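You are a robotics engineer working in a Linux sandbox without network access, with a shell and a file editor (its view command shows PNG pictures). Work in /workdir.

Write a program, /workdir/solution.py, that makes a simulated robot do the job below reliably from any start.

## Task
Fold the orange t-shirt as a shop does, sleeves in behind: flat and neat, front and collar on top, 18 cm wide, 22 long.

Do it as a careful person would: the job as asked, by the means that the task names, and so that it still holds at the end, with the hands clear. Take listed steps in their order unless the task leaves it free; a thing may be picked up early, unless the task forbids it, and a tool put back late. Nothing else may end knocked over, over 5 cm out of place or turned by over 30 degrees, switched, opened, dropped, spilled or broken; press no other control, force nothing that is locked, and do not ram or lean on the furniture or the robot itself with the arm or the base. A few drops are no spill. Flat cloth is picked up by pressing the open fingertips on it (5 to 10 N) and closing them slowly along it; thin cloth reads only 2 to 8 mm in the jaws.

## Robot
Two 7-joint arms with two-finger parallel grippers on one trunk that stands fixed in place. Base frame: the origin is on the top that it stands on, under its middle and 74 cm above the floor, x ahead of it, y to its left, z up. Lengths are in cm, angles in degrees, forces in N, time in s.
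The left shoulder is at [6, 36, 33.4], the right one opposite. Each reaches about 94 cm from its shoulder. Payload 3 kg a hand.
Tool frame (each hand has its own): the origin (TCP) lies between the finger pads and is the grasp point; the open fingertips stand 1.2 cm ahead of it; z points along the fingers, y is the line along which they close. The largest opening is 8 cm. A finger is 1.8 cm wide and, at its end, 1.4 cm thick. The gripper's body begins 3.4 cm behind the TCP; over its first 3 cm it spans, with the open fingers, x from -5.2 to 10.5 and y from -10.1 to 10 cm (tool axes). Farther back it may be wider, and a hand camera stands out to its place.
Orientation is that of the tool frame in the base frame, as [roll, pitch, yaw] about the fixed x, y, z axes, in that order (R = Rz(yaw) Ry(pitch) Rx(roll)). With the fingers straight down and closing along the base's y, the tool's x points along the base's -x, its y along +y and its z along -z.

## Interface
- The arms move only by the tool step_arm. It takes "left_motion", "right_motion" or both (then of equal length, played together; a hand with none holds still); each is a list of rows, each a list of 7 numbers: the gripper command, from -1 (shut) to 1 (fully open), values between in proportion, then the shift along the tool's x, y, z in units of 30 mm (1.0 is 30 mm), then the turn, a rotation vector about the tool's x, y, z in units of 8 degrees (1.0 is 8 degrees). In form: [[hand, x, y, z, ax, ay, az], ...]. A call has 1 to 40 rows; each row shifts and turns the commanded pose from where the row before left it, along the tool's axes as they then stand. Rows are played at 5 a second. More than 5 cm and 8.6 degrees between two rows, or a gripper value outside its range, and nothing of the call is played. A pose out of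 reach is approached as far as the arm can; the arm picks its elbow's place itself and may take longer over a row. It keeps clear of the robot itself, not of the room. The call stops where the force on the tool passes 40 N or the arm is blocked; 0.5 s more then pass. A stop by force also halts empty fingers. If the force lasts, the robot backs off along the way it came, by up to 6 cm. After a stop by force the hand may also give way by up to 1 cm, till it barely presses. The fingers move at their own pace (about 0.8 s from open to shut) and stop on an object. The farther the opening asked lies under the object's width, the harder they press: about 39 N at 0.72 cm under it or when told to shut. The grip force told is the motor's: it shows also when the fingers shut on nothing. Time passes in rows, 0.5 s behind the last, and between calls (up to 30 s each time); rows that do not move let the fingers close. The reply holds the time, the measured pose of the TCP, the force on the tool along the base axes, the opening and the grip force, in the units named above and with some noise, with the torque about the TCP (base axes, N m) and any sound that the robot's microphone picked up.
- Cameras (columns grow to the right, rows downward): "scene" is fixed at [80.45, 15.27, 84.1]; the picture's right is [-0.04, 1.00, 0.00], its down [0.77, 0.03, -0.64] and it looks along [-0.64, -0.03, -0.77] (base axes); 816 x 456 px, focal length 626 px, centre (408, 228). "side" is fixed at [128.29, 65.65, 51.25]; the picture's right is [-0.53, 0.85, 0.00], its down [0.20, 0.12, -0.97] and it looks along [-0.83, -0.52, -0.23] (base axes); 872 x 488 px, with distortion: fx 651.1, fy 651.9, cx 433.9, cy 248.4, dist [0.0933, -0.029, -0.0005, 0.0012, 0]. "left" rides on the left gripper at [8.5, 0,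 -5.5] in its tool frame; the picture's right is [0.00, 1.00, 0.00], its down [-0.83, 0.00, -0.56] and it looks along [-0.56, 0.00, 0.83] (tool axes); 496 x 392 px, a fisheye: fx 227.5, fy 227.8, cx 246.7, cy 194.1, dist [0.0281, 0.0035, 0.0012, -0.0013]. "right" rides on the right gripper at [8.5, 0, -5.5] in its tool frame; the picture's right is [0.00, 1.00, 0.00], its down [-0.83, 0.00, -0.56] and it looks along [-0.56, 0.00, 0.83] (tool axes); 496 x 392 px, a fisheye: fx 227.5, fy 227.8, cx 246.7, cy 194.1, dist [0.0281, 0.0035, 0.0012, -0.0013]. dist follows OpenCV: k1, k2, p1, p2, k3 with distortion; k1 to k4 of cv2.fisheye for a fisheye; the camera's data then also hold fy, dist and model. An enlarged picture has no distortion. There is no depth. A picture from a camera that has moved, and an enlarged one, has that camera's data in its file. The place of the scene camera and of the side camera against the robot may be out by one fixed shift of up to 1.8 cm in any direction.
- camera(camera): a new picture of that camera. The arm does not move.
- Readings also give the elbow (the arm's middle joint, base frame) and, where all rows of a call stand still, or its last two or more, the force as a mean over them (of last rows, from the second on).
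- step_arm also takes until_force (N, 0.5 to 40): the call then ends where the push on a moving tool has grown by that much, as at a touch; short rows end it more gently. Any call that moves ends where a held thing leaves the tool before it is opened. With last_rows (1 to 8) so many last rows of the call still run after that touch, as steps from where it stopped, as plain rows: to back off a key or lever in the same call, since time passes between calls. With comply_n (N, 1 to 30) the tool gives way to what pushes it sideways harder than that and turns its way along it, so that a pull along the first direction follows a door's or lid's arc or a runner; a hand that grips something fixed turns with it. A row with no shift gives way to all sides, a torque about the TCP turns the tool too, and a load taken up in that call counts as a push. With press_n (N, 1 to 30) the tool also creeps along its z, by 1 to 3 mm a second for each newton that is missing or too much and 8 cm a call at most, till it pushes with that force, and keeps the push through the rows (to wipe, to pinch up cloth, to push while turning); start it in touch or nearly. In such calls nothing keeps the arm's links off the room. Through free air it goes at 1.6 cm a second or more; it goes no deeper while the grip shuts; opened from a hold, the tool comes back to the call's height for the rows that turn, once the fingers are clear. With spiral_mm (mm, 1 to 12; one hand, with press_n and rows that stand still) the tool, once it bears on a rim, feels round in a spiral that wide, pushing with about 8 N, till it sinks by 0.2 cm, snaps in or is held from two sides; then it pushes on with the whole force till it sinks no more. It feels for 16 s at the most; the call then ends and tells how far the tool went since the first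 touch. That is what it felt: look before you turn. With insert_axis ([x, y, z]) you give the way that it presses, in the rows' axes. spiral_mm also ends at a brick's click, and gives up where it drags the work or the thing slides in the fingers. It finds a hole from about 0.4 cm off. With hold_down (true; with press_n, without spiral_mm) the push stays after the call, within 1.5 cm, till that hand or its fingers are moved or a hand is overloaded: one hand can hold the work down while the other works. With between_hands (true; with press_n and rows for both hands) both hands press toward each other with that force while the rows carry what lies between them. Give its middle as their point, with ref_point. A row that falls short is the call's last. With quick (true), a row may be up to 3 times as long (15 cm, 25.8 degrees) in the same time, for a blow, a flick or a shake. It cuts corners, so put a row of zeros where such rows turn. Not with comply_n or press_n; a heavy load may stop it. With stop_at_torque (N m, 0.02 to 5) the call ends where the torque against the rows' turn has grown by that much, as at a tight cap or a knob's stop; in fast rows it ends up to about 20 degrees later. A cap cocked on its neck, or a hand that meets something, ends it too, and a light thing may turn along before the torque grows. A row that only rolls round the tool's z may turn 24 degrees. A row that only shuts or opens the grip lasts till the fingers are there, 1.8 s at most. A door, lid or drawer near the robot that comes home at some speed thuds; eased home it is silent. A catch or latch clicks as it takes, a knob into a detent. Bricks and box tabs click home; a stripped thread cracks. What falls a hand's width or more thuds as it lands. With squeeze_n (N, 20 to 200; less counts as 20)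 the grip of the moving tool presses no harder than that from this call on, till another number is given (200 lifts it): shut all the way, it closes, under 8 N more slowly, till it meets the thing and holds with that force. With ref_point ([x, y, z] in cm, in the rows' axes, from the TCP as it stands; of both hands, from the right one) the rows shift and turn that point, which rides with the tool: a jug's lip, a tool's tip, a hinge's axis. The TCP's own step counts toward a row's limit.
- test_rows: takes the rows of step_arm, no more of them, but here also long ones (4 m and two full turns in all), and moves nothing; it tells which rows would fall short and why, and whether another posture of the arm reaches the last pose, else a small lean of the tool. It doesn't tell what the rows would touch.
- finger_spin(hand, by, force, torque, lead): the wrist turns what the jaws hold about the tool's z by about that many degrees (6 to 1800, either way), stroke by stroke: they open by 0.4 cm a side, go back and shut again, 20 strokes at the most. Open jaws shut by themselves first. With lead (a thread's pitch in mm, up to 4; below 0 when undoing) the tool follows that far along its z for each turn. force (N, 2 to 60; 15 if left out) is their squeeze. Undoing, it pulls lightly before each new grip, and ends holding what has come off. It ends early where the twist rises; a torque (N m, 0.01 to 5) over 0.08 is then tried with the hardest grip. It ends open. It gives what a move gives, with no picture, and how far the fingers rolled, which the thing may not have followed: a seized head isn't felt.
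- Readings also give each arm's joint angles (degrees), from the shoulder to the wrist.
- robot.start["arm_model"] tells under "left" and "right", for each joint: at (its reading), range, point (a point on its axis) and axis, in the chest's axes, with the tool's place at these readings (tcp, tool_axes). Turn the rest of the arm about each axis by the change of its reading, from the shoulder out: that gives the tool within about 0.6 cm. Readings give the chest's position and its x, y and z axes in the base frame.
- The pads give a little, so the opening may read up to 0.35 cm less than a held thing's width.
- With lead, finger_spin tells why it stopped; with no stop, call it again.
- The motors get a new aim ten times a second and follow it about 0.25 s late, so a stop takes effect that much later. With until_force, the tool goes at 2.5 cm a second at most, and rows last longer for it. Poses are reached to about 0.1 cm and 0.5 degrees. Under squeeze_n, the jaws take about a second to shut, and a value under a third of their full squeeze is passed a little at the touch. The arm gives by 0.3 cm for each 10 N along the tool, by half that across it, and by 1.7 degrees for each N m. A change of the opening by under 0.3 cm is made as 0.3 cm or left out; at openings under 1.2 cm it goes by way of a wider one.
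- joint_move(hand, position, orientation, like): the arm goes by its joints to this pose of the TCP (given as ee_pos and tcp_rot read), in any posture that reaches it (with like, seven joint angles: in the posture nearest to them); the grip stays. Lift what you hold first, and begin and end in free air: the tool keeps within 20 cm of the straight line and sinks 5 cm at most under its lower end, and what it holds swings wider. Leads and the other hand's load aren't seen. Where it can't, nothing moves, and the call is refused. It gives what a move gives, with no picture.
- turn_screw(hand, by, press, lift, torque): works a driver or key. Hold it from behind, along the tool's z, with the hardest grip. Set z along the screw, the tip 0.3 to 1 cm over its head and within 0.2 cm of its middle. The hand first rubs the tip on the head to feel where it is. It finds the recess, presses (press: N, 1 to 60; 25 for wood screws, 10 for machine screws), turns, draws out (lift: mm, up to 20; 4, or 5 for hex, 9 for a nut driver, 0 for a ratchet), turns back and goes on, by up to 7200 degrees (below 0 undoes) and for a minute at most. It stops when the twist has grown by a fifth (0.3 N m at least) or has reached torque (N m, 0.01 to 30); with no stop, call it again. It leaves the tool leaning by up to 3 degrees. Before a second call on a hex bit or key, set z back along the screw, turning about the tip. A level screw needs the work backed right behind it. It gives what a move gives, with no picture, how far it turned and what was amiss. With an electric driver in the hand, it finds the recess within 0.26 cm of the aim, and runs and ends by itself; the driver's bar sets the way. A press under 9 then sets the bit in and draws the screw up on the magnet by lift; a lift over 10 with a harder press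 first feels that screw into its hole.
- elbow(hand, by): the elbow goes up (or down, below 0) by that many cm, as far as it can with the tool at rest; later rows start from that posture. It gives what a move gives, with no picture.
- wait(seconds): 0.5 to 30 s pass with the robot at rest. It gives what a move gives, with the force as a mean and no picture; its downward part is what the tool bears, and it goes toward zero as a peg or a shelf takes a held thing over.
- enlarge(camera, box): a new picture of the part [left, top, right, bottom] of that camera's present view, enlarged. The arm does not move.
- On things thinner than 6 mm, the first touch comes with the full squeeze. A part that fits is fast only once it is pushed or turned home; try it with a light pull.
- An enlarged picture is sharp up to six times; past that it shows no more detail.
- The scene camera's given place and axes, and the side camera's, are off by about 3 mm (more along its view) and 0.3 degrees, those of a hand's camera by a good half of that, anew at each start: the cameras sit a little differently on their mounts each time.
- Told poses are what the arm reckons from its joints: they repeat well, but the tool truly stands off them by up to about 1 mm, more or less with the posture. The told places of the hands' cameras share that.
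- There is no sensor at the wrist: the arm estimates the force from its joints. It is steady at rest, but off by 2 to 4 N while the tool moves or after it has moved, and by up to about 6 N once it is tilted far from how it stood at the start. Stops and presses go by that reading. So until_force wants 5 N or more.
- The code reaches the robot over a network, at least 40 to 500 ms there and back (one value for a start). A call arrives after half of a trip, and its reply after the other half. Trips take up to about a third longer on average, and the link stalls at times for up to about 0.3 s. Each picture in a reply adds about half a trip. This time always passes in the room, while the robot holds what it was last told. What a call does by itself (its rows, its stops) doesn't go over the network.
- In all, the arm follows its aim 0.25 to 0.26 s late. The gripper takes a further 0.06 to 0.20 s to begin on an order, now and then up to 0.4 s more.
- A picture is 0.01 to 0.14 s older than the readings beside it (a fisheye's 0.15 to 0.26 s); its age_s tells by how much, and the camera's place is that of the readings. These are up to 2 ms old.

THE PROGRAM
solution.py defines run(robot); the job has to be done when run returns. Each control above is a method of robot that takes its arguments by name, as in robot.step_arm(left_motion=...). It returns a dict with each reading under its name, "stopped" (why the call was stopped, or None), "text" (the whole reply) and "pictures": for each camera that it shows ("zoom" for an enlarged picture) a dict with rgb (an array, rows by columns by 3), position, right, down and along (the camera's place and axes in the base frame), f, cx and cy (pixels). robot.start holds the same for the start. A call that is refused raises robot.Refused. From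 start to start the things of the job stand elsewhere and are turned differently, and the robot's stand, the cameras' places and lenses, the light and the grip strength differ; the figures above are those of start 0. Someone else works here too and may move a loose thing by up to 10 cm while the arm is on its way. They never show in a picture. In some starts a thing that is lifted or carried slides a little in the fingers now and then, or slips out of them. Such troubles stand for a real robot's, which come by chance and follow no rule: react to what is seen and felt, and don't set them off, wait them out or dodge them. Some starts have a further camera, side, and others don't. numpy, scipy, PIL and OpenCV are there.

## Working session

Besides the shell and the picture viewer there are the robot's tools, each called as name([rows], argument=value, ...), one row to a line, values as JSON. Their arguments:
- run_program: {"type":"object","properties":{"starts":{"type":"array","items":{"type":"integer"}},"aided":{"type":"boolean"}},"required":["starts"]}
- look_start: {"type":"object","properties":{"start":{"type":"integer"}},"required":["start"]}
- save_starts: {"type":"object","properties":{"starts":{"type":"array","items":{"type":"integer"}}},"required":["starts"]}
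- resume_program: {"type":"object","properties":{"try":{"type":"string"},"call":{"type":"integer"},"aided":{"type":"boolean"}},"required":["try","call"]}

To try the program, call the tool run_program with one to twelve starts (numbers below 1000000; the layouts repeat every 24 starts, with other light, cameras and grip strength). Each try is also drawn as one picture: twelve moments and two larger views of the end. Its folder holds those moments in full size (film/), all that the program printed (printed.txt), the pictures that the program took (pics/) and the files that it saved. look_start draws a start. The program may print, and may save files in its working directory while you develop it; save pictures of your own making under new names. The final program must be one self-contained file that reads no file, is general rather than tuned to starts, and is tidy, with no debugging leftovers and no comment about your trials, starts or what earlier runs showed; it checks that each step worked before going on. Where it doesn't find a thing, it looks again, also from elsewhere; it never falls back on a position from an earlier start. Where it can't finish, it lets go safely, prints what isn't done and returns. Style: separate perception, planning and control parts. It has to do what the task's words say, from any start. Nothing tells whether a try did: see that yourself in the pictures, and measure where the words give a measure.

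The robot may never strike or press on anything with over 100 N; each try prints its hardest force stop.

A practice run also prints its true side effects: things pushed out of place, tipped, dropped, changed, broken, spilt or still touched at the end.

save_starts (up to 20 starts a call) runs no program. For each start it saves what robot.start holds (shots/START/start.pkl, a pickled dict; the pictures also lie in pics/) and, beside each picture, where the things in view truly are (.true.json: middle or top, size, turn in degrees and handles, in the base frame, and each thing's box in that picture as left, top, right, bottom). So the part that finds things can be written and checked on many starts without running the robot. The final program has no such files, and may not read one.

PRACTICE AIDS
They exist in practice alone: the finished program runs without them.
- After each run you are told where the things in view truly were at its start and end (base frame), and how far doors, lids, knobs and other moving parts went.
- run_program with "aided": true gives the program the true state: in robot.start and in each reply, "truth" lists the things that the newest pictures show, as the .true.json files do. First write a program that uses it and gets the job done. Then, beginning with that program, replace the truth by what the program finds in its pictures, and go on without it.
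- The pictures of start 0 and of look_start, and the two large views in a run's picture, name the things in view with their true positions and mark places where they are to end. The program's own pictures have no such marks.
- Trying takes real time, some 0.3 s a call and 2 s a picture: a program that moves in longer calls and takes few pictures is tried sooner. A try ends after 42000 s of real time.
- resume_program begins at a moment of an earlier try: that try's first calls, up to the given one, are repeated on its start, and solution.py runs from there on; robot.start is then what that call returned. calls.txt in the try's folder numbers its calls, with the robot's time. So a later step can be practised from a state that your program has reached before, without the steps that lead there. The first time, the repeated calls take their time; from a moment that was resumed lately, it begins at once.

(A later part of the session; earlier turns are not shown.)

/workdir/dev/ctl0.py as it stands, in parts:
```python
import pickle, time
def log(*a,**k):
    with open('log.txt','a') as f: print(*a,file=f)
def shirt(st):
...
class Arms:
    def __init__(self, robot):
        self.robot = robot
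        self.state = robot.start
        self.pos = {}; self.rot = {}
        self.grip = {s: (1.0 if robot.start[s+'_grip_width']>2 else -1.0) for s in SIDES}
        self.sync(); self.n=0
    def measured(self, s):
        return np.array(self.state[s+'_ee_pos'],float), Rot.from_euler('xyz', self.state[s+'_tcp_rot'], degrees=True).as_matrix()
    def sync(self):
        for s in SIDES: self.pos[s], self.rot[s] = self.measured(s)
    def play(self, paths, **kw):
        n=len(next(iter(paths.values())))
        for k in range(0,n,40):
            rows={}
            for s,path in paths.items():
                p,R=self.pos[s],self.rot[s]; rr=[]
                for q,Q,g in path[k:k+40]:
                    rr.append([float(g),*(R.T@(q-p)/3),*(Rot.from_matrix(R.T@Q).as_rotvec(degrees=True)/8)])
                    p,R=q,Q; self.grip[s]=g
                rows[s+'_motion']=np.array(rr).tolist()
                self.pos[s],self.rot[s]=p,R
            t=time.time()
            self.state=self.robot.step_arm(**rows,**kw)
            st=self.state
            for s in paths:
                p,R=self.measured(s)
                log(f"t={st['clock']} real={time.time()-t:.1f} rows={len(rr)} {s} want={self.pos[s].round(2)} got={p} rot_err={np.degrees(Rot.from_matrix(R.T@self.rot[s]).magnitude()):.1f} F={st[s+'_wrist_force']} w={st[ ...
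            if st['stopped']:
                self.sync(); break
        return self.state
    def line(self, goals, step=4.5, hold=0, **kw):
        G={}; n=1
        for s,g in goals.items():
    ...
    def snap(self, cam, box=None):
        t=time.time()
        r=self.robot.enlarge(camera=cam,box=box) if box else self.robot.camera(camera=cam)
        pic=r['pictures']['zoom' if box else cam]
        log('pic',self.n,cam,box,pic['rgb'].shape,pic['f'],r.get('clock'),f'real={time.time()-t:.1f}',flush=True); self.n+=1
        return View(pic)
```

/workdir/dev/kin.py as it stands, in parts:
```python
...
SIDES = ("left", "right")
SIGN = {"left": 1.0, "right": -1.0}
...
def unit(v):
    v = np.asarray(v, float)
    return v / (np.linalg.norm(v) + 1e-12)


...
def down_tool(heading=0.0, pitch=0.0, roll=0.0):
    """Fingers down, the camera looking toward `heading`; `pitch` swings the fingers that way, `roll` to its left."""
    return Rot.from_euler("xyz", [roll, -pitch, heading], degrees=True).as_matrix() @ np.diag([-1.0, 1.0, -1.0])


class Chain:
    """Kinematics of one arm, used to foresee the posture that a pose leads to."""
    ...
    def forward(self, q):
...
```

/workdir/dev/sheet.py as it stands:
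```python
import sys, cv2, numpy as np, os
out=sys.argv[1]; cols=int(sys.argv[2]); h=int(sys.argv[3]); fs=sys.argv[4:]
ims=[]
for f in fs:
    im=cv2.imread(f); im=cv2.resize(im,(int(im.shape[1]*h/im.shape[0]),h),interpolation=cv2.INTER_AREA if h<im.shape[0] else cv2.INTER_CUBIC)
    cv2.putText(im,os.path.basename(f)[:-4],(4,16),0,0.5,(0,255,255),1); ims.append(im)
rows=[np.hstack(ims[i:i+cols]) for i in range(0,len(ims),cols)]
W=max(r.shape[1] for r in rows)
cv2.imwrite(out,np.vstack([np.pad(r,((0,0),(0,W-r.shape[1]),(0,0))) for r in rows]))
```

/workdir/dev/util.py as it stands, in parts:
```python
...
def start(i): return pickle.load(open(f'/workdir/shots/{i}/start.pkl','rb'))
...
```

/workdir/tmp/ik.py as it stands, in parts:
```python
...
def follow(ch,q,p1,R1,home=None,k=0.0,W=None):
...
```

run_program(starts=[4,13,19,11,22,17], aided=true)

```text
start 4: the program ran to its end; ended at 123 s after 31 calls; force stops 3, the hardest at 52 N; side effects: none; picture: runs/005_start4/film.png
truly, at the start (base frame, cm): orange t-shirt middle [26.2, 4.6, 2.8], its own corners (two of the hem, then the upper outer ends) [[29.2, 10.4, 0.2], [20.1, 9.3, 0.2], [16.8, 6.8, 0.1], [35.1, 7.3, 0.1]], the middle of its top edge [22.3, -4.8, 0.2], 20% lying open
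truly, at the end (base frame, cm): orange t-shirt middle [29.4, 22.9, 2.2], its own corners (two of the hem, then the upper outer ends) [[20.6, 24.8, 5.8], [20.6, 16.0, 0.8], [19.8, 17.7, 0.1], [40.3, 24.8, 1.1]], the middle of its top edge [18.0, 26.9, 1.6], 26% lying open

start 13: the program ran to its end; ended at 41 s after 22 calls; force stops 1, the hardest at 49 N; side effects: none; picture: runs/005_start13/film.png
truly, at the start (base frame, cm): orange t-shirt middle [26.0, 10.3, 2.8], its own corners (two of the hem, then the upper outer ends) [[28.4, 16.4, 0.2], [19.4, 14.4, 0.2], [16.4, 11.7, 0.1], [34.6, 13.9, 0.1]], the middle of its top edge [23.0, 0.6, 0.2], 20% lying open
truly, at the end (base frame, cm): orange t-shirt middle [29.0, 22.0, 2.4], its own corners (two of the hem, then the upper outer ends) [[18.9, 23.9, 4.8], [20.6, 12.4, 1.4], [21.9, 25.7, 0.1], [39.5, 25.0, 1.2]], the middle of its top edge [17.9, 23.6, 2.9], 23% lying open

start 19: the program ran to its end; ended at 465 s after 71 calls; force stops 2, the hardest at 55 N; side effects: none; picture: runs/005_start19/film.png
truly, at the start (base frame, cm): orange t-shirt middle [26.2, 4.5, 2.8], its own corners (two of the hem, then the upper outer ends) [[30.3, 9.6, 0.2], [21.2, 10.4, 0.2], [17.5, 8.8, 0.1], [35.5, 5.3, 0.1]], the middle of its top edge [20.3, -3.8, 0.2], 21% lying open
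truly, at the end (base frame, cm): orange t-shirt middle [29.0, 22.3, 2.4], its own corners (two of the hem, then the upper outer ends) [[19.6, 24.7, 2.5], [18.5, 19.9, 2.7], [25.0, 22.0, 0.1], [39.9, 24.2, 1.1]], the middle of its top edge [18.4, 24.2, 1.4], 21% lying open

start 11: the program ran to its end; ended at 117 s after 30 calls; force stops 0; side effects: none; picture: runs/005_start11/film.png
truly, at the start (base frame, cm): orange t-shirt middle [25.6, 4.4, 2.8], its own corners (two of the hem, then the upper outer ends) [[24.8, -2.1, 0.2], [32.9, 2.1, 0.2], [35.1, 5.5, 0.1], [18.1, -1.3, 0.1]], the middle of its top edge [26.0, 14.5, 0.2], 21% lying open
truly, at the end (base frame, cm): orange t-shirt middle [23.8, 21.4, 1.9], its own corners (two of the hem, then the upper outer ends) [[32.7, 18.6, 0.1], [22.8, 22.7, 1.6], [43.4, 22.7, 0.1], [21.8, 27.4, 0.1]], the middle of its top edge [22.0, 25.8, 0.6], 28% lying open

start 22: the program ran to its end; ended at 218 s after 43 calls; force stops 1, the hardest at 40 N; side effects: pressed on wallx+ with the arm or base; picture: runs/005_start22/film.png
truly, at the start (base frame, cm): orange t-shirt middle [23.5, 14.0, 2.8], its own corners (two of the hem, then the upper outer ends) [[20.6, 8.1, 0.2], [29.7, 9.3, 0.2], [32.9, 11.8, 0.1], [14.6, 11.2, 0.1]], the middle of its top edge [27.4, 23.4, 0.2], 21% lying open
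truly, at the end (base frame, cm): orange t-shirt middle [25.9, 24.7, 2.3], its own corners (two of the hem, then the upper outer ends) [[32.9, 17.0, 0.2], [26.2, 29.7, 0.8], [36.7, 24.1, 2.0], [27.1, 26.2, 0.1]], the middle of its top edge [22.5, 25.3, 2.0], 20% lying open; small screen middle [33.5, -41.0, 11.3], turned -90.0 degrees

start 17: the program ran to its end; ended at 39 s after 21 calls; force stops 0; side effects: pressed on wallx+ with the arm or base; picture: runs/005_start17/film.png
truly, at the start (base frame, cm): orange t-shirt middle [22.5, 0.2, 2.8], its own corners (two of the hem, then the upper outer ends) [[20.4, -6.0, 0.2], [29.3, -3.5, 0.2], [32.1, -0.5, 0.1], [14.1, -3.9, 0.1]], the middle of its top edge [24.8, 10.1, 0.2], 21% lying open; small screen middle [33.5, -61.0, 11.3], turned -90.0 degrees
truly, at the end (base frame, cm): orange t-shirt middle [38.4, -0.7, 0.9], its own corners (two of the hem, then the upper outer ends) [[23.0, -13.1, 0.4], [23.3, 14.4, 0.2], [39.3, 20.9, 0.1], [45.3, -20.8, 0.9]], the middle of its top edge [35.5, 0.8, 0.9], 57% lying open
```

```bash
cd /workdir; cut -c1-260 runs/005_start17/log.txt | sed 's/ pics=.*//; s/stop=None//'; grep own_corners runs/005_start17/log.txt | sed 's/.*own_/own_/'; for i in 13 22 11; do echo; echo $i; grep -v "rows=40" runs/005_start$i/log.txt | head -12 | sed 's/ pics=.*//; s/stop=None//' | cut -c1-280; done;  python3 dev/sheet.py tmp/s.jpg 3 330 $(ls runs/005_start17/pics/*.png | tail -7)
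```

```text
t=2.1 real=5.3 rows=7 left want=[32.1 -0.4  9. ] got=[32.12 -0.4   8.94] rot_err=0.0 F=[0.7, 0.5, 0.9] w=4.79 q=[38.8, 15.7, 13.1, 138.3, 6.8, 39.4, 26.1] 
t=3.3 real=19.5 rows=3 left want=[32.1  -0.4   1.45] got=[32.17 -0.52  1.58] rot_err=0.2 F=[-2.3, -0.6, 10.6] w=4.79 q=[40.1, 27.4, 11.5, 135.9, 4.4, 30.1, 26.9] 
t=6.3 real=74.1 rows=5 left want=[32.1 -0.4  1.5] got=[32.21 -0.45  1.58] rot_err=0.2 F=[-1.4, 1.1, 5.5] w=0.34 q=[39.9, 27.4, 11.6, 136.0, 4.5, 30.1, 26.8] 
t=7.7 real=43.7 rows=4 left want=[37.1  8.6 12. ] got=[37.09  8.62 11.92] rot_err=0.2 F=[-0.4, -0.2, -0.1] w=0.34 q=[30.3, 7.3, 9.4, 143.8, 5.6, 43.2, 15.4] 
t=11.6 real=105.2 rows=13 right want=[13.5 -4.6  9. ] got=[13.55 -4.57  9.05] rot_err=0.3 F=[-0.1, -2.4, 0.1] w=4.79 q=[39.9, 0.0, 34.7, 161.8, 20.7, 31.0, 25.2] 
t=12.8 real=28.3 rows=3 right want=[13.5  -4.6   1.45] got=[13.63 -4.59  1.63] rot_err=0.4 F=[0.9, -0.2, 10.3] w=4.79 q=[44.3, 18.7, 25.8, 159.4, 5.1, 15.7, 34.4] 
t=19.2 real=184.2 rows=5 right want=[13.5 -4.6  1.5] got=[13.62 -4.56  1.68] rot_err=0.3 F=[1.1, -2.3, 5.0] w=0.3 q=[44.2, 18.5, 25.9, 159.4, 5.1, 15.8, 34.1] 
t=23.2 real=110.1 rows=13 left want=[36. 17. 50.] got=[35.97 17.   49.99] rot_err=0.1 F=[0.1, 0.2, -0.1] w=0.34 q=[24.9, -18.3, -0.5, 111.9, 12.8, 113.6, 26.6] 
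t=23.2 real=110.1 rows=13 right want=[ 36. -17.  50.] got=[ 36.07 -16.99  50.04] rot_err=0.3 F=[-1.0, -1.9, 0.1] w=0.3 q=[14.6, -18.1, 7.9, 111.3, 14.3, 114.7, 24.1] 
{'name': 'orange t-shirt', 'centre': [35.0, -0.4, 37.2], 'corners': [[37.3, 17.0, 49.8], [31.7, 17.1, 48.0], [34.5, -17.1, 47.7], [37.5, -17.1, 48.9]], 'top_z': 51.6, 'own_corners': [[35.0, -16.3, 18.1], [33.2, 14.3, 20.0], [35.5, 16.9, 48.8], [36.9, -16.3, 47
t=26.9 real=96.9 rows=14 left want=[36. 24. 50.] got=[35.91 23.79 50.01] rot_err=0.1 F=[-0.1, -3.3, -1.0] w=0.34 q=[22.0, -22.5, -4.8, 115.3, 7.9, 115.6, 19.8] stop=stopped in row 14 (right hand): the force on the tool changed by as much as was asked; the comm
t=26.9 real=96.9 rows=14 right want=[ 36. -24.  50.] got=[ 35.96 -23.62  50.07] rot_err=0.3 F=[0.5, 4.1, -0.1] w=0.42 q=[12.1, -22.1, 3.3, 114.8, 9.7, 116.4, 16.6] stop=stopped in row 14 (right hand): the force on the tool changed by as much as was asked; the 
{'name': 'orange t-shirt', 'centre': [35.3, 0.1, 41.6], 'corners': [[37.2, 23.8, 49.8], [33.5, 24.0, 48.5], [35.8, -23.7, 49.4], [37.5, -23.6, 49.8]], 'top_z': 51.7, 'own_corners': [[35.9, -14.9, 21.8], [34.8, 14.2, 23.2], [35.4, 23.8, 48.9], [36.6, -22.2, 48.
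pic 0 side None (488, 872, 3) 651.1 None real=4.4
pic 1 scene None (456, 816, 3) 626.4 None real=9.0
t=29.0 real=34.4 rows=5 left want=[20.  22.7 38. ] got=[20.04 22.73 37.99] rot_err=0.2 F=[0.0, -1.1, 0.0] w=0.34 q=[23.0, -40.2, 0.1, 148.9, 17.4, 112.8, 23.9] 
t=29.0 real=34.4 rows=5 right want=[ 20.  -22.7  38. ] got=[ 20.14 -22.8   37.96] rot_err=0.1 F=[2.1, 3.0, -2.6] w=0.34 q=[14.7, -40.3, 6.7, 148.5, 18.8, 114.3, 19.2] 
t=30.6 real=34.7 rows=5 left want=[28.  22.7 20. ] got=[28.19 22.71 20.03] rot_err=0.2 F=[1.0, -2.0, 0.8] w=0.34 q=[21.0, -10.0, -0.7, 152.1, 14.2, 81.3, 12.8] 
t=30.6 real=34.7 rows=5 right want=[ 28.  -22.7  20. ] got=[ 28.17 -22.89  19.96] rot_err=0.1 F=[0.1, 0.7, 0.6] w=0.34 q=[12.1, -10.0, 8.0, 152.0, 15.2, 81.7, 11.2] 
t=33.9 real=66.6 rows=6 left want=[47.  22.7  2.5] got=[43.25 22.54  5.02] rot_err=0.1 F=[0.8, -1.1, 0.6] w=0.34 q=[19.1, 30.2, -3.9, 123.5, 13.2, 71.1, 5.6] stop=stopped in row 6 (right hand): the arm was blocked (hand on something outside); the commanded pos
t=33.9 real=66.6 rows=6 right want=[ 47.  -22.7   2.5] got=[ 44.46 -22.76   4.91] rot_err=0.2 F=[3.2, -0.5, -2.1] w=0.34 q=[9.7, 31.4, 4.8, 121.5, 8.3, 71.1, 9.1] stop=stopped in row 6 (right hand): the arm was blocked (hand on something outside); the commande
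t=36.1 real=25.7 rows=40 left want=[44.58 22.6   4.15] got=[43.35 22.58  4.94] rot_err=0.1 F=[-0.6, 0.0, 0.3] w=4.03 q=[19.0, 30.4, -3.9, 123.3, 13.2, 71.1, 5.6] stop=stopped in row 7 (right hand): the arm was blocked (hand on something outside); the commanded
t=36.1 real=25.7 rows=40 right want=[ 45.37 -22.74   4.08] got=[ 44.45 -22.76   4.91] rot_err=0.0 F=[3.4, -2.1, -2.2] w=4.07 q=[9.7, 31.4, 4.8, 121.5, 8.3, 71.1, 9.1] stop=stopped in row 7 (right hand): the arm was blocked (hand on something outside); the comm
t=38.3 real=4.4 rows=8 left want=[47. 16. 38.] got=[46.95 15.99 38.02] rot_err=0.3 F=[-0.5, 0.7, -0.8] w=8.02 q=[21.5, 2.5, -1.1, 106.6, 11.6, 102.7, 19.6] 
t=38.3 real=4.4 rows=8 right want=[ 47. -16.  38.] got=[ 46.94 -16.    38.03] rot_err=0.3 F=[1.0, -0.8, -2.9] w=8.02 q=[12.2, 2.7, 8.5, 106.4, 11.1, 102.9, 20.0] 
pic 2 left None (392, 496, 3) 227.5 None real=1.9
pic 3 right None (392, 496, 3) 227.5 None real=1.3
pic 4 left [50, 0, 350, 300] (496, 496, 3) 176.3 None real=1.4
pic 5 right [146, 0, 446, 300] (496, 496, 3) 175.9 None real=1.3
pic 6 scene None (456, 816, 3) 626.4 None real=1.0
own_corners': [[35.0, -16.3, 18.1], [33.2, 14.3, 20.0], [35.5, 16.9, 48.8], [36.9, -16.3, 47.5]], 'lies_open': 0.18, 'neck': [32.1, 1.1, 33.6]}
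own_corners': [[35.9, -14.9, 21.8], [34.8, 14.2, 23.2], [35.4, 23.8, 48.9], [36.6, -22.2, 48.0]], 'lies_open': 0.15, 'neck': [33.0, 1.5, 40.9]}

13
t=2.4 real=4.9 rows=8 left want=[35.32 14.44  9.  ] got=[35.31 14.38  8.97] rot_err=0.4 F=[-0.4, 0.6, -0.7] w=4.8 q=[17.3, 6.2, 17.5, 152.8, 3.0, 35.9, 12.5] 
t=3.9 real=32.6 rows=3 left want=[35.32 14.44  1.45] got=[35.39 14.3   1.98] rot_err=0.5 F=[0.7, 1.2, 6.1] w=4.79 q=[18.5, 20.1, 14.6, 150.3, -2.9, 25.1, 15.6] stop=stopped in row 3 (left hand): the force on the tool passed its limit at 49 N (the readings are from after the stop)
t=16.7 real=97.1 rows=11 left want=[35.32 14.44  1.5 ] got=[35.41 14.23  1.87] rot_err=0.5 F=[0.8, -1.0, 17.5] w=0.36 q=[19.0, 20.2, 14.2, 150.4, -3.4, 24.6, 16.3] 
t=18.2 real=37.6 rows=4 left want=[40.32 23.44 12.  ] got=[40.15 23.32 11.97] rot_err=0.4 F=[-0.3, 0.3, -0.4] w=0.36 q=[9.2, 1.0, 11.1, 152.3, -0.4, 42.0, 0.9] 
t=20.0 real=48.7 rows=12 right want=[16.47 11.59  9.  ] got=[36.71  1.37 22.11] rot_err=13.0 F=[1.7, -1.2, 1.0] w=4.8 q=[34.2, 1.0, 15.3, 133.9, 4.7, 51.3, 36.8] 
t=21.2 real=34.0 rows=3 right want=[16.47 11.59  1.45] got=[37.75  1.46 14.66] rot_err=12.9 F=[1.1, -0.4, 0.5] w=4.8 q=[33.9, 10.9, 14.7, 134.6, 1.9, 41.0, 37.6] 
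t=23.3 real=49.7 rows=5 right want=[16.47 11.59  1.5 ] got=[37.74  1.45 14.75] rot_err=13.0 F=[1.6, -0.7, -0.7] w=0.0 q=[33.9, 10.7, 14.7, 134.7, 1.9, 41.0, 37.5] 
t=26.7 real=70.7 rows=14 left want=[36. 17. 50.] got=[35.81 16.59 49.95] rot_err=0.7 F=[1.8, 0.6, -1.2] w=0.36 q=[11.0, -18.8, 11.6, 111.7, 14.8, 114.3, 23.8] 
t=26.7 real=70.7 rows=14 right want=[ 36. -17.  50.] got=[ 45.11 -30.73  64.31] rot_err=13.2 F=[0.1, 0.3, -1.6] w=0.0 q=[13.0, -5.4, -9.4, 75.4, 8.8, 130.8, 18.1] 
{'name': 'orange t-shirt', 'centre': [33.5, 16.4, 36.7], 'corners': [[26.0, 10.8, 31.0], [42.3, 10.7, 35.7], [41.3, 17.4, 21.9], [27.6, 22.9, 44.1]], 'top_z': 50.6, 'own_corners': [[27.2, 17.8, 31.1], [28.8, 10.3, 28.9], [39.9, 15.7, 19.4], [34.9, 17.6, 47.7]], 'lies_open': 0.13,
t=30.2 real=65.2 rows=14 left want=[36. 24. 50.] got=[35.73 23.6  49.93] rot_err=0.4 F=[2.0, 0.2, -1.1] w=0.36 q=[8.5, -22.6, 6.4, 115.3, 10.1, 116.4, 16.0] 
t=30.2 real=65.2 rows=14 right want=[ 36. -24.  50.] got=[ 43.88 -37.65  64.08] rot_err=13.1 F=[0.5, -0.5, -0.8] w=0.0 q=[9.7, -7.6, -13.2, 77.8, 4.2, 131.6, 8.9] 

22
t=3.0 real=6.6 rows=11 left want=[32.87 11.83  9.  ] got=[32.9  11.8   8.99] rot_err=0.2 F=[0.9, -1.0, -1.6] w=4.79 q=[-2.5, 7.5, 41.4, 153.4, -0.1, 35.3, 19.4] 
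t=4.1 real=19.4 rows=3 left want=[32.87 11.83  1.45] got=[32.87 11.79  1.54] rot_err=0.2 F=[-4.0, -1.0, 19.0] w=4.79 q=[6.2, 23.3, 28.4, 150.6, -18.4, 24.4, 31.8] 
t=6.7 real=65.2 rows=5 left want=[32.87 11.83  1.5 ] got=[32.93 11.83  1.54] rot_err=0.3 F=[0.2, -0.9, 4.2] w=0.34 q=[6.2, 23.3, 28.3, 150.6, -18.3, 24.5, 31.8] 
t=8.1 real=41.1 rows=4 left want=[37.87 20.83 12.  ] got=[37.89 20.78 11.98] rot_err=0.3 F=[-0.6, 0.3, -2.8] w=0.34 q=[-10.9, -0.9, 36.2, 154.7, 2.6, 41.0, 3.2] 
t=9.3 real=39.8 rows=10 right want=[13.83 10.74  9.  ] got=[47.2   7.26 35.61] rot_err=25.4 F=[0.4, -0.3, 0.1] w=4.79 q=[5.6, 10.3, 43.6, 105.2, -7.6, 67.5, 51.1] 
t=10.1 real=19.8 rows=3 right want=[13.83 10.74  1.45] got=[47.2   7.26 35.61] rot_err=25.4 F=[0.3, -0.2, 0.0] w=4.79 q=[5.6, 10.3, 43.6, 105.2, -7.6, 67.5, 51.1] 
t=12.1 real=45.1 rows=5 right want=[13.83 10.74  1.5 ] got=[47.24  7.28 35.69] rot_err=25.1 F=[0.5, 2.5, -0.9] w=0.0 q=[5.7, 10.6, 43.5, 104.5, -7.8, 68.3, 51.2] 
t=15.3 real=71.8 rows=14 left want=[36. 17. 50.] got=[36.43 17.81 41.91] rot_err=5.4 F=[-0.3, -1.2, -2.5] w=0.34 q=[-9.3, -23.8, 28.9, 124.7, 16.8, 102.8, 10.3] 
t=15.3 real=71.8 rows=14 right want=[ 36. -17.  50.] got=[ 45.97 -18.74  73.71] rot_err=24.1 F=[-0.2, -1.2, -1.5] w=0.0 q=[-1.1, 17.3, 32.0, 28.7, 4.6, 141.9, 48.3] 
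{'name': 'orange t-shirt', 'centre': [32.5, 17.9, 17.5], 'corners': [[36.4, 23.7, 9.3], [25.5, 23.6, 0.2], [27.9, 10.4, 4.7], [36.0, 10.3, 6.3]], 'top_z': 43.1, 'own_corners': [[29.4, 12.5, 0.2], [32.6, 22.9, 11.5], [35.7, 17.8, 40.6], [27.5, 22.9, 0.1]], 'lies_open': 0.12, 'neck
t=18.7 real=79.3 rows=14 left want=[36. 24. 50.] got=[36.9  24.76 41.77] rot_err=5.4 F=[-1.8, -1.7, -1.9] w=0.34 q=[-12.9, -26.6, 24.1, 127.9, 12.3, 103.4, 2.0] 
t=18.7 real=79.3 rows=14 right want=[ 36. -24.  50.] got=[ 44.12 -25.43  73.14] rot_err=24.1 F=[0.8, -1.2, -0.7] w=0.0 q=[-20.6, -0.4, 29.0, 53.8, 13.2, 135.3, 31.7] 

11
t=3.0 real=7.1 rows=11 left want=[35.14  5.61  9.  ] got=[35.12  5.67  8.97] rot_err=0.3 F=[1.1, -0.1, 0.9] w=4.79 q=[14.8, 14.1, 28.5, 142.9, -1.6, 38.5, 24.8] 
t=4.2 real=22.3 rows=3 left want=[35.14  5.61  1.45] got=[35.23  5.62  1.61] rot_err=0.2 F=[1.8, 0.8, 9.4] w=4.79 q=[18.8, 26.8, 22.5, 140.5, -9.6, 28.9, 29.3] 
t=10.7 real=166.5 rows=5 left want=[35.14  5.61  1.5 ] got=[35.28  5.64  1.51] rot_err=0.3 F=[0.4, 0.2, 0.4] w=0.45 q=[18.9, 27.0, 22.3, 140.5, -9.8, 28.7, 29.4] 
t=12.1 real=35.2 rows=4 left want=[40.14 14.61 12.  ] got=[40.1  14.63 12.05] rot_err=0.4 F=[1.8, -0.9, 0.4] w=0.45 q=[5.3, 6.2, 25.4, 145.9, 0.6, 43.0, 10.3] 
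t=13.4 real=27.6 rows=9 right want=[17.66 -2.    9.  ] got=[39.97 -3.77 25.23] rot_err=31.8 F=[-1.2, -0.6, -1.2] w=4.79 q=[34.2, -5.6, 8.9, 136.8, 2.5, 52.7, 30.2] 
t=14.7 real=27.8 rows=3 right want=[17.66 -2.    1.45] got=[41.66 -3.54 18.83] rot_err=31.9 F=[-6.4, -6.1, 22.4] w=4.79 q=[32.6, 2.2, 8.9, 139.6, 5.4, 39.0, 24.8] 
t=16.7 real=48.8 rows=5 right want=[17.66 -2.    1.5 ] got=[41.65 -3.52 18.86] rot_err=31.9 F=[-6.8, -6.0, 22.7] w=0.0 q=[32.6, 2.2, 9.0, 139.5, 5.5, 39.2, 24.8] 
t=20.1 real=84.2 rows=12 left want=[36. 17. 50.] got=[36.03 16.97 50.05] rot_err=0.1 F=[0.6, 1.0, -0.2] w=0.45 q=[3.0, -19.1, 17.4, 111.3, 16.1, 115.3, 21.3] 
t=20.1 real=84.2 rows=12 right want=[ 36. -17.  50.] got=[ 40.42 -26.76  66.64] rot_err=32.1 F=[1.5, 1.4, -0.9] w=0.0 q=[19.0, -17.6, -11.6, 86.3, 16.8, 123.0, 44.6] 
{'name': 'orange t-shirt', 'centre': [33.2, 15.6, 25.1], 'corners': [[36.1, 22.2, 22.5], [26.3, 20.5, 9.4], [36.7, 7.5, 5.9], [40.8, 14.2, 13.5]], 'top_z': 51.3, 'own_corners': [[35.4, 9.0, 3.1], [39.5, 16.7, 19.3], [35.6, 17.0, 49.4], [27.4, 18.5, 5.2]], 'lies_open': 0.11, 'neck
t=23.5 real=74.4 rows=14 left want=[36. 24. 50.] got=[36.   24.   50.04] rot_err=0.1 F=[2.6, 1.4, 0.5] w=0.45 q=[-1.2, -23.0, 13.4, 114.8, 11.3, 117.2, 12.3] 
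t=23.5 real=74.4 rows=14 right want=[ 36. -24.  50.] got=[ 37.   -32.79  65.83] rot_err=32.1 F=[-1.0, 1.7, -1.2] w=0.0 q=[16.7, -24.4, -14.8, 92.5, 12.8, 124.9, 38.6] 
```

View /workdir/tmp/s.jpg

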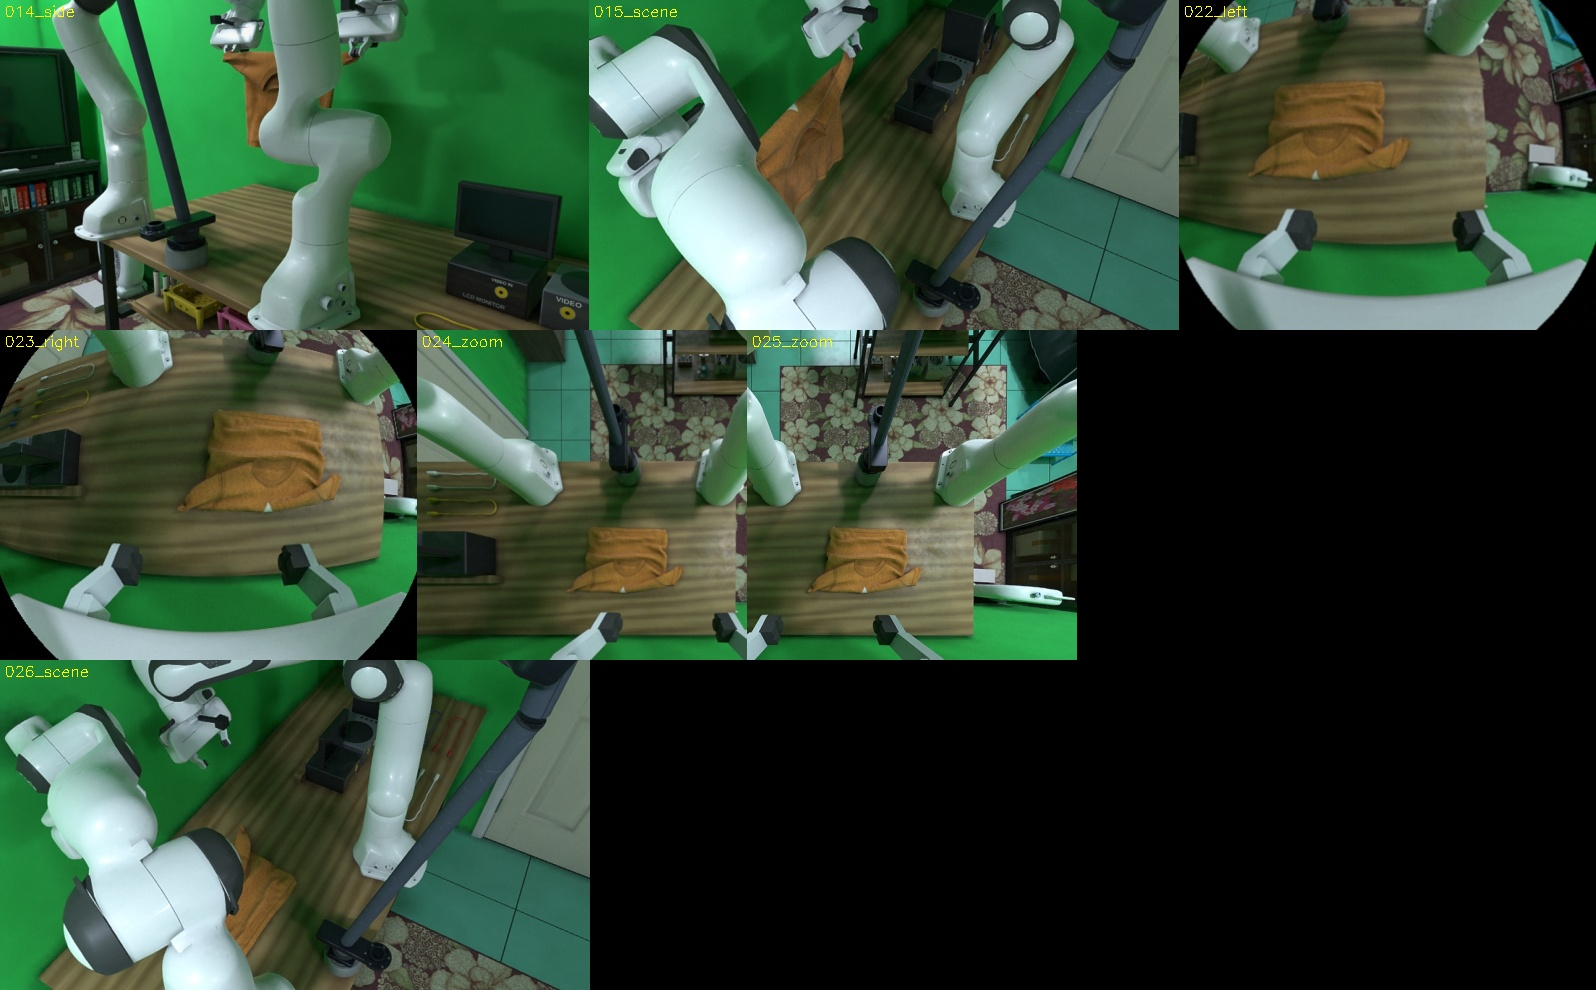

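```bash
cd /workdir
cat > tmp/sw.py <<'EOF'
import sys; sys.path.insert(0,'tmp')
from ik import *
np.set_printoptions(suppress=True,linewidth=200)
st=start(12); ch=Chain(st['arm_model']['left'],np.array(st['chest position']))
p=np.array([32,16,30.]); R=down_tool(-45)
q=follow(ch,ch.at.copy(),p,R)
def swivel(q,want):
    for i in range(400):
        pp,RR,P,A=ch.forward(q)
        ax=unit(P[5]-P[1]); side=unit(np.cross([0,0,1],ax)); up=np.cross(ax,side); e=P[3]-P[1]
        psi=np.degrees(np.arctan2(e@side,e@up))
        if abs(psi-want)<0.5: break
        J=np.vstack([np.cross(A,pp-P).T/100,A.T]); n=np.linalg.svd(J)[2][-1]
        d=ch.forward(q+1e-3*n)[2][3]-P[3]
        n*=np.sign(d@side)*np.sign(want-psi)
        q=follow(ch,q+0.015*n,p,R)
    return q
for psi in (0,20,35,50):
    h=swivel(q.copy(),psi); print('psi',psi,np.degrees(h).round(),ch.forward(h)[2][3].round())
    for t,hd in [([41,13,1.3],0),([9,13,1.3],-90),([12,7,1.3],-90),([20,22,1.3],0),([22,-22,1.3],-90),([35,22,1.3],0),([14,20,40],-90),([12,7,30],-90),([52,13,42],-90),([30,-10,60],-90),([14,-20,2],-90)]:
        qq=follow(ch,h,np.array(t,float),down_tool(hd),h,0.02); f=ch.forward(qq)
        print('   ',t,np.degrees(qq).round(),'err',np.linalg.norm(f[0]-t).round(1),'elbow',f[2][3].round(),'wrist',f[2][5].round())
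EOF
python3 tmp/sw.py
```

```text
psi 0 [ 37. -38.   0. 159.   0.  59.  -8.] [-5. 44. 63.]
    [41, 13, 1.3] [ 34.  23.  -0. 149.   2.   7.  32.] err 0.0 elbow [23. 25. 59.] wrist [34. 18. 22.]
    [9, 13, 1.3] [ 69.  17.  18. 174.  19. -16. -22.] err 5.1 elbow [ 9. 19. 61.] wrist [ 6. 18. 22.]
    [12, 7, 1.3] [ 81.  18.  -8. 169. -21.  -7.   4.] err 0.0 elbow [10. 19. 61.] wrist [13. 16. 22.]
    [20, 22, 1.3] [ 164.  -20. -132.  174.   55.  -22.   -0.] err 12.7 elbow [23. 34. 61.] wrist [21. 24. 23.]
    [22, -22, 1.3] [ 63.  41.  11. 113. -16.  28.  -5.] err 0.0 elbow [17. 12. 52.] wrist [ 21. -13.  22.]
    [35, 22, 1.3] [ 26.  18.   0. 166.   2.  -4.  24.] err 0.0 elbow [22. 28. 61.] wrist [27. 26. 22.]
    [14, 20, 40] [ 58. -76.   3. 161.   3.  95. -31.] err 0.0 elbow [-9. 60. 49.] wrist [ 9. 28. 61.]
    [12, 7, 30] [ 66. -47.  12. 164.  10.  63. -20.] err 0.0 elbow [-3. 51. 61.] wrist [ 9. 15. 51.]
    [52, 13, 42] [ 41.  -9. -13. 115.  -2.  73. -62.] err 0.0 elbow [10. 35. 66.] wrist [44. 17. 63.]
    [30, -10, 60] [ 52.  -2.  10.  81.   0. 101. -28.] err 0.0 elbow [ 9. 30. 65.] wrist [26. -2. 81.]
    [14, -20, 2] [ 67.  36.  13. 121. -18.  25.   4.] err 0.0 elbow [14. 12. 54.] wrist [ 15. -11.  23.]
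psi 20 [ 62. -42. -24. 159. -18.  62.   8.] [ 2. 51. 62.]
    [41, 13, 1.3] [ 53.  25. -13. 148.  34.  10.   8.] err 0.0 elbow [20. 21. 59.] wrist [32. 14. 22.]
    [9, 13, 1.3] [  60.   19.    3.  161. -119.    1.   92.] err 0.0 elbow [15. 20. 60.] wrist [18. 13. 22.]
    [12, 7, 1.3] [ 75.  18.  10. 168.  28.  -7. -33.] err 0.0 elbow [ 9. 19. 61.] wrist [ 7. 14. 22.]
    [20, 22, 1.3] [ 164.    2. -129.  174.   26.  -13.   18.] err 20.6 elbow [12. 31. 65.] wrist [23. 24. 28.]
    [22, -22, 1.3] [ 79.  40.  -4. 113.   6.  27. -19.] err 0.0 elbow [12. 10. 52.] wrist [ 19. -14.  22.]
    [35, 22, 1.3] [ 36.  19.   2. 161.  53.  -1. -15.] err 0.0 elbow [21. 25. 60.] wrist [27. 20. 22.]
    [14, 20, 40] [ 79. -77.  -9. 160.  -9.  96. -14.] err 0.0 elbow [ 2. 65. 49.] wrist [12. 29. 61.]
    [12, 7, 30] [ 89. -47. -11. 164.  -9.  63.  -4.] err 0.0 elbow [ 7. 53. 61.] wrist [11. 16. 51.]
    [52, 13, 42] [ 79. -13. -48. 115. -10.  74. -56.] err 0.0 elbow [12. 39. 65.] wrist [45. 18. 63.]
    [30, -10, 60] [ 83.  -3. -20.  81.  -1. 101. -27.] err 0.0 elbow [10. 30. 65.] wrist [26. -2. 81.]
    [14, -20, 2] [ 85.  35.  -3. 122.   4.  24. -11.] err 0.0 elbow [ 8. 11. 55.] wrist [ 12. -11.  23.]
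psi 35 [ 78. -48. -39. 158. -31.  67.  18.] [ 7. 56. 59.]
    [41, 13, 1.3] [ 71.  29. -28. 145.  55.  16.  -7.] err 0.0 elbow [16. 17. 58.] wrist [32. 12. 22.]
    [9, 13, 1.3] [112.  23. -41. 174. -50. -20.  32.] err 1.0 elbow [ 4. 17. 60.] wrist [14. 20. 22.]
    [12, 7, 1.3] [ 78.  17.   2. 170.   5.  -7. -15.] err 0.0 elbow [ 9. 19. 61.] wrist [10. 15. 22.]
    [20, 22, 1.3] [  -3.   19.   20.  168. -121.    7.  119.] err 1.4 elbow [24. 34. 61.] wrist [26. 29. 22.]
    [22, -22, 1.3] [ 91.  41. -15. 113.  21.  29. -30.] err 0.0 elbow [ 8.  9. 52.] wrist [ 18. -14.  22.]
    [35, 22, 1.3] [ 28.  18.   4. 165.  26.  -3.   6.] err 0.0 elbow [21. 27. 61.] wrist [26. 23. 22.]
    [14, 20, 40] [ 93. -79. -16. 160. -16.  99.  -3.] err 0.0 elbow [10. 65. 47.] wrist [14. 29. 61.]
    [12, 7, 30] [105. -50. -26. 163. -22.  66.   7.] err 0.0 elbow [14. 54. 59.] wrist [13. 16. 51.]
    [52, 13, 42] [108. -30. -68. 114. -28.  80. -42.] err 0.0 elbow [17. 46. 62.] wrist [46. 20. 63.]
    [30, -10, 60] [107.  -3. -43.  81.  -2. 101. -26.] err 0.0 elbow [10. 30. 65.] wrist [26. -2. 81.]
    [14, -20, 2] [ 98.  36. -15. 121.  21.  25. -22.] err 0.0 elbow [ 4. 11. 54.] wrist [ 11. -12.  23.]
psi 50 [ 91. -58. -49. 156. -41.  75.  28.] [13. 60. 55.]
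    [41, 13, 1.3] [ 153.  -39. -133.  142.  -73.   29.   84.] err 0.0 elbow [30. 41. 55.] wrist [40. 22. 22.]
    [9, 13, 1.3] [ 164.  -43. -120.  169. -108.   39.   60.] err 0.5 elbow [32. 36. 54.] wrist [17. 18. 22.]
    [12, 7, 1.3] [ 164.  -49. -118.  160. -100.   43.   51.] err 1.8 elbow [33. 36. 51.] wrist [20. 13. 22.]
    [20, 22, 1.3] [ 75.  21. -39. 174. -35. -23.  72.] err 8.5 elbow [15. 20. 61.] wrist [22. 27. 22.]
    [22, -22, 1.3] [ 164.  -90. -104.  115.  -96.   77.   31.] err 20.8 elbow [39. 37. 31.] wrist [40. -1. 22.]
    [35, 22, 1.3] [ 135.  -34. -130.  156.  -89.   25.   88.] err 0.0 elbow [26. 47. 57.] wrist [35. 31. 22.]
    [14, 20, 40] [104. -83. -21. 159. -21. 102.   6.] err 0.0 elbow [16. 65. 45.] wrist [15. 29. 61.]
    [12, 7, 30] [118. -57. -38. 162. -32.  72.  16.] err 0.0 elbow [21. 54. 56.] wrist [14. 15. 51.]
    [52, 13, 42] [120. -49. -69. 112. -44.  90. -30.] err 0.0 elbow [23. 51. 57.] wrist [48. 21. 63.]
    [30, -10, 60] [142.  -9. -71.  81.  -9. 102. -21.] err 0.0 elbow [13. 31. 65.] wrist [27. -2. 81.]
    [14, -20, 2] [ 164.  -89. -104.  123.  -97.   77.   41.] err 21.1 elbow [39. 37. 32.] wrist [35. -1. 23.]
```

```bash
cd /workdir; cat > tmp/sw2.py <<'EOF'
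import sys; sys.path.insert(0,'tmp')
from ik import *
np.set_printoptions(suppress=True,linewidth=200)
st=start(12); ch=Chain(st['arm_model']['left'],np.array(st['chest position']))
for seed in ([-10,30,55,145,-60,30,20],[-35,45,60,145,-75,40,20]):
    h=follow(ch,np.radians(seed),np.array([28,10,8.]),down_tool(-90)); print('home',np.degrees(h).round(),ch.forward(h)[2][3].round())
    for t,hd,pt in [([32,16,30],-90,0),([41,13,1.3],0,0),([9,13,1.3],-90,0),([12,7,1.3],-90,0),([20,22,1.3],0,0),([22,-22,1.3],-90,0),([35,22,1.3],0,0),([14,20,40],-90,0),([12,7,30],-90,0),([52,13,42],-90,0),([30,-10,60],-90,0),([14,-20,2],-90,0),([26,10,38],-90,-20)]:
        qq=follow(ch,h,np.array(t,float),down_tool(hd,pt),h,0.02); f=ch.forward(qq)
        print('   ',t,np.degrees(qq).round(),'err',np.linalg.norm(f[0]-t).round(1),'elbow',f[2][3].round(),'wrist',f[2][5].round())
EOF
python3 tmp/sw2.py
```

```text
home [-38.  18.  74. 162. -55.  22.  -2.] [20. 37. 63.]
    [32, 16, 30] [-88.  58. 131. 156. -42.  75. -17.] err 0.0 elbow [13. 60. 55.] wrist [29. 24. 51.]
    [41, 13, 1.3] [-11.  31.  33. 144. -60.  19.  77.] err 0.0 elbow [28. 36. 57.] wrist [39. 22. 22.]
    [9, 13, 1.3] [  -3.   33.   53.  168. -107.   27.   65.] err 0.0 elbow [28. 30. 57.] wrist [17. 17. 22.]
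    [12, 7, 1.3] [  5.  33.  50. 159. -94.  25.  54.] err 0.0 elbow [27. 28. 57.] wrist [19. 12. 22.]
    [20, 22, 1.3] [ -40.   29.   50.  171. -115.   24.  119.] err 0.0 elbow [25. 44. 59.] wrist [25. 29. 22.]
    [22, -22, 1.3] [ 28.  57.  48. 109. -61.  45.  21.] err 0.0 elbow [29. 17. 46.] wrist [ 25. -14.  22.]
    [35, 22, 1.3] [-22.  24.  30. 157. -80.  12.  86.] err 0.0 elbow [26. 39. 59.] wrist [34. 31. 22.]
    [14, 20, 40] [-78.  82. 160. 159. -20. 101.   5.] err 0.0 elbow [15. 65. 45.] wrist [15. 29. 61.]
    [12, 7, 30] [-62.  57. 142. 162. -32.  72.  16.] err 0.0 elbow [21. 54. 56.] wrist [14. 15. 51.]
    [52, 13, 42] [-67.  37. 111. 113. -35.  84. -37.] err 0.0 elbow [20. 48. 60.] wrist [47. 20. 63.]
    [30, -10, 60] [-31.  14. 106.  81. -14. 102. -17.] err 0.0 elbow [15. 32. 65.] wrist [27. -2. 81.]
    [14, -20, 2] [ 31.  53.  49. 117. -63.  43.  31.] err 0.0 elbow [27. 16. 48.] wrist [ 19. -12.  23.]
    [26, 10, 38] [-67.  44. 137. 137. -30.  99.  -5.] err 0.0 elbow [18. 50. 60.] wrist [25. 11. 60.]
home [-46.  37.  78. 159. -74.  38.  10.] [26. 45. 58.]
    [32, 16, 30] [-83.  64. 127. 155. -47.  80. -13.] err 0.0 elbow [16. 61. 52.] wrist [30. 25. 51.]
    [41, 13, 1.3] [-32.  43.  52. 142. -77.  33.  86.] err 0.0 elbow [31. 44. 53.] wrist [40. 22. 22.]
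    [9, 13, 1.3] [ -17.   46.   61.  169. -109.   42.   58.] err 0.0 elbow [33. 37. 52.] wrist [16. 18. 22.]
    [12, 7, 1.3] [-11.  47.  61. 160. -99.  41.  52.] err 0.0 elbow [33. 34. 52.] wrist [19. 12. 22.]
    [20, 22, 1.3] [ -56.   40.   58.  173. -114.   37.  114.] err 0.0 elbow [25. 52. 55.] wrist [24. 30. 22.]
    [22, -22, 1.3] [ 20.  66.  58. 108. -72.  54.  25.] err 0.0 elbow [32. 19. 42.] wrist [ 26. -14.  22.]
    [35, 22, 1.3] [-49.  37.  53. 156. -90.  29.  88.] err 0.0 elbow [26. 49. 56.] wrist [35. 31. 22.]
    [14, 20, 40] [-73.  84. 158. 159. -22. 103.   9.] err 0.0 elbow [18. 64. 44.] wrist [15. 29. 61.]
    [12, 7, 30] [-56.  61. 137. 161. -38.  75.  21.] err 0.0 elbow [24. 53. 54.] wrist [15. 15. 51.]
    [52, 13, 42] [-62.  46. 111. 112. -42.  89. -31.] err 0.0 elbow [23. 51. 57.] wrist [47. 21. 63.]
    [30, -10, 60] [-21.  24. 106.  80. -24. 105. -10.] err 0.0 elbow [19. 33. 63.] wrist [28. -1. 81.]
    [14, -20, 2] [ 23.  63.  59. 116. -74.  53.  35.] err 0.0 elbow [31. 18. 44.] wrist [ 19. -13.  23.]
    [26, 10, 38] [-60.  48. 133. 136. -33. 102.  -1.] err 0.0 elbow [21. 50. 59.] wrist [26. 11. 60.]
```

```bash
cd /workdir; python3 - <<'EOF'
s=open('dev/ctl0.py').read()
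s=s.replace("            t=time.time()\n            self.state=","            t=time.time()\n            if t-T0>LIMIT: raise SystemError('time guard')\n            self.state=")
s=s.replace("import pickle, time\n","import pickle, time\nT0=time.time(); LIMIT=1200\n")
s=s.replace(" pics={list(st.get('pictures',{}))}"," el={st[s+'_elbow']}")
s=s.replace("            if st['stopped']:\n                self.sync(); break","            if st['stopped']:\n                self.sync(); break\n            if any(np.linalg.norm(self.measured(s)[0]-self.pos[s])>1.5 for s in paths) and 'press_n' not in kw:\n                log('SHORT'); self.sync()\n                if self.strict: raise SystemError('fell short')")
s=s.replace("self.sync(); self.n=0","self.sync(); self.n=0; self.strict=True")
open('dev/ctl0.py','w').write(s)
EOF
cat > dev/e4.py <<'EOF'
def run(robot):
    a=Arms(robot); a.strict=False
    def both(p,h,pt=0,**k): return a.line({s:([p[0],p[1]*SIGN[s],p[2]],down_tool(h*SIGN[s],pt)) for s in SIDES},**k)
    both([42,22,33],-30)
    for s in SIDES:
        try:
            r=robot.joint_move(hand=s,position=[36,18*SIGN[s],32],orientation=Rot.from_matrix(down_tool(-90*SIGN[s])).as_euler('xyz',degrees=True).tolist(),like=[-83,60,127,152,-45,78,-13])
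            a.state=r; log(r['text'])
        except robot.Refused as e: log('refused',e)
    a.sync()
    for k in range(2):
        both([41,13,12],0); both([9,15,12],-90); both([14,20,40],-90); both([52,13,42],-90); both([26,12,38],-90,-20)
        if k==0:
            for s in SIDES: a.snap(s); a.snap(s,[98,46,398,346])
    for y in (8,7,6,5.5,5): both([30,y,14],-90)
    for x in (16,13,11,9): both([x,7,14],-90)
    both([30,16,14],-90); both([30,16,14],0)
    for y in (12,11,10.5,10): both([30,y,14],0)
    both([30,16,14],-45); both([22,22,13],-45); both([32,16,30],-90)
    a.line({'left':([32,0,62],None),'right':([32,-25,20],None)},step=13,quick=True)
    a.line({'left':([32,25,14],None),'right':([32,-10,20],None)},step=10,quick=True)
EOF
cat dev/cam.py dev/kin.py dev/ctl0.py dev/e4.py > solution.py
```

```text
(no output)
```

run_program(starts=[0,22])

```text
start 0: the program ran to its end; ended at 101 s after 37 calls; force stops 0; side effects: pressed on wallx+ with the arm or base; picture: runs/006_start0/film.png
truly, at the start (base frame, cm): orange t-shirt middle [18.6, -0.2, 2.8], its own corners (two of the hem, then the upper outer ends) [[20.6, 6.0, 0.2], [11.8, 3.4, 0.2], [9.0, 0.4, 0.1], [27.0, 3.9, 0.1]], the middle of its top edge [16.3, -10.1, 0.2], 21% lying open
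truly, at the end (base frame, cm): orange t-shirt middle [18.6, -0.2, 2.8], its own corners (two of the hem, then the upper outer ends) [[20.6, 6.0, 0.2], [11.8, 3.4, 0.2], [9.0, 0.4, 0.1], [27.0, 3.9, 0.1]], the middle of its top edge [16.3, -10.1, 0.2], 21% lying open; green star tray middle [14.5, 27.0, -22.7], turned 90.0 degrees

start 22: the program ran to its end; ended at 67 s after 37 calls; force stops 0; side effects: pressed on wallx+ with the arm or base; picture: runs/006_start22/film.png
truly, at the start (base frame, cm): orange t-shirt middle [23.5, 14.0, 2.8], its own corners (two of the hem, then the upper outer ends) [[20.6, 8.1, 0.2], [29.7, 9.3, 0.2], [32.9, 11.8, 0.1], [14.6, 11.2, 0.1]], the middle of its top edge [27.4, 23.4, 0.2], 21% lying open
truly, at the end (base frame, cm): orange t-shirt middle [23.5, 14.0, 2.8], its own corners (two of the hem, then the upper outer ends) [[20.6, 8.1, 0.2], [29.7, 9.3, 0.2], [32.9, 11.8, 0.1], [14.6, 11.2, 0.1]], the middle of its top edge [27.4, 23.4, 0.2], 21% lying open; small screen middle [33.5, -41.0, 11.3], turned -90.0 degrees; pink star tray middle [23.5, 14.5, -22.7], turned -90.0 degrees; yellow star tray middle [20.5, 36.0, -22.7], turned -90.0 degrees; rack board middle [21.5, 14.5, -25.9], turned -90.0 degrees; white tube middle [30.5, 49.7, -22.0], turned 0.0 degrees; green star tray middle [20.5, -7.0, -22.7], turned -90.0 degrees; white tube middle [24.5, 49.7, -22.0], turned 0.0 degrees; white divider middle [27.5, -19.7, -23.4], turned 0.0 degrees
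```

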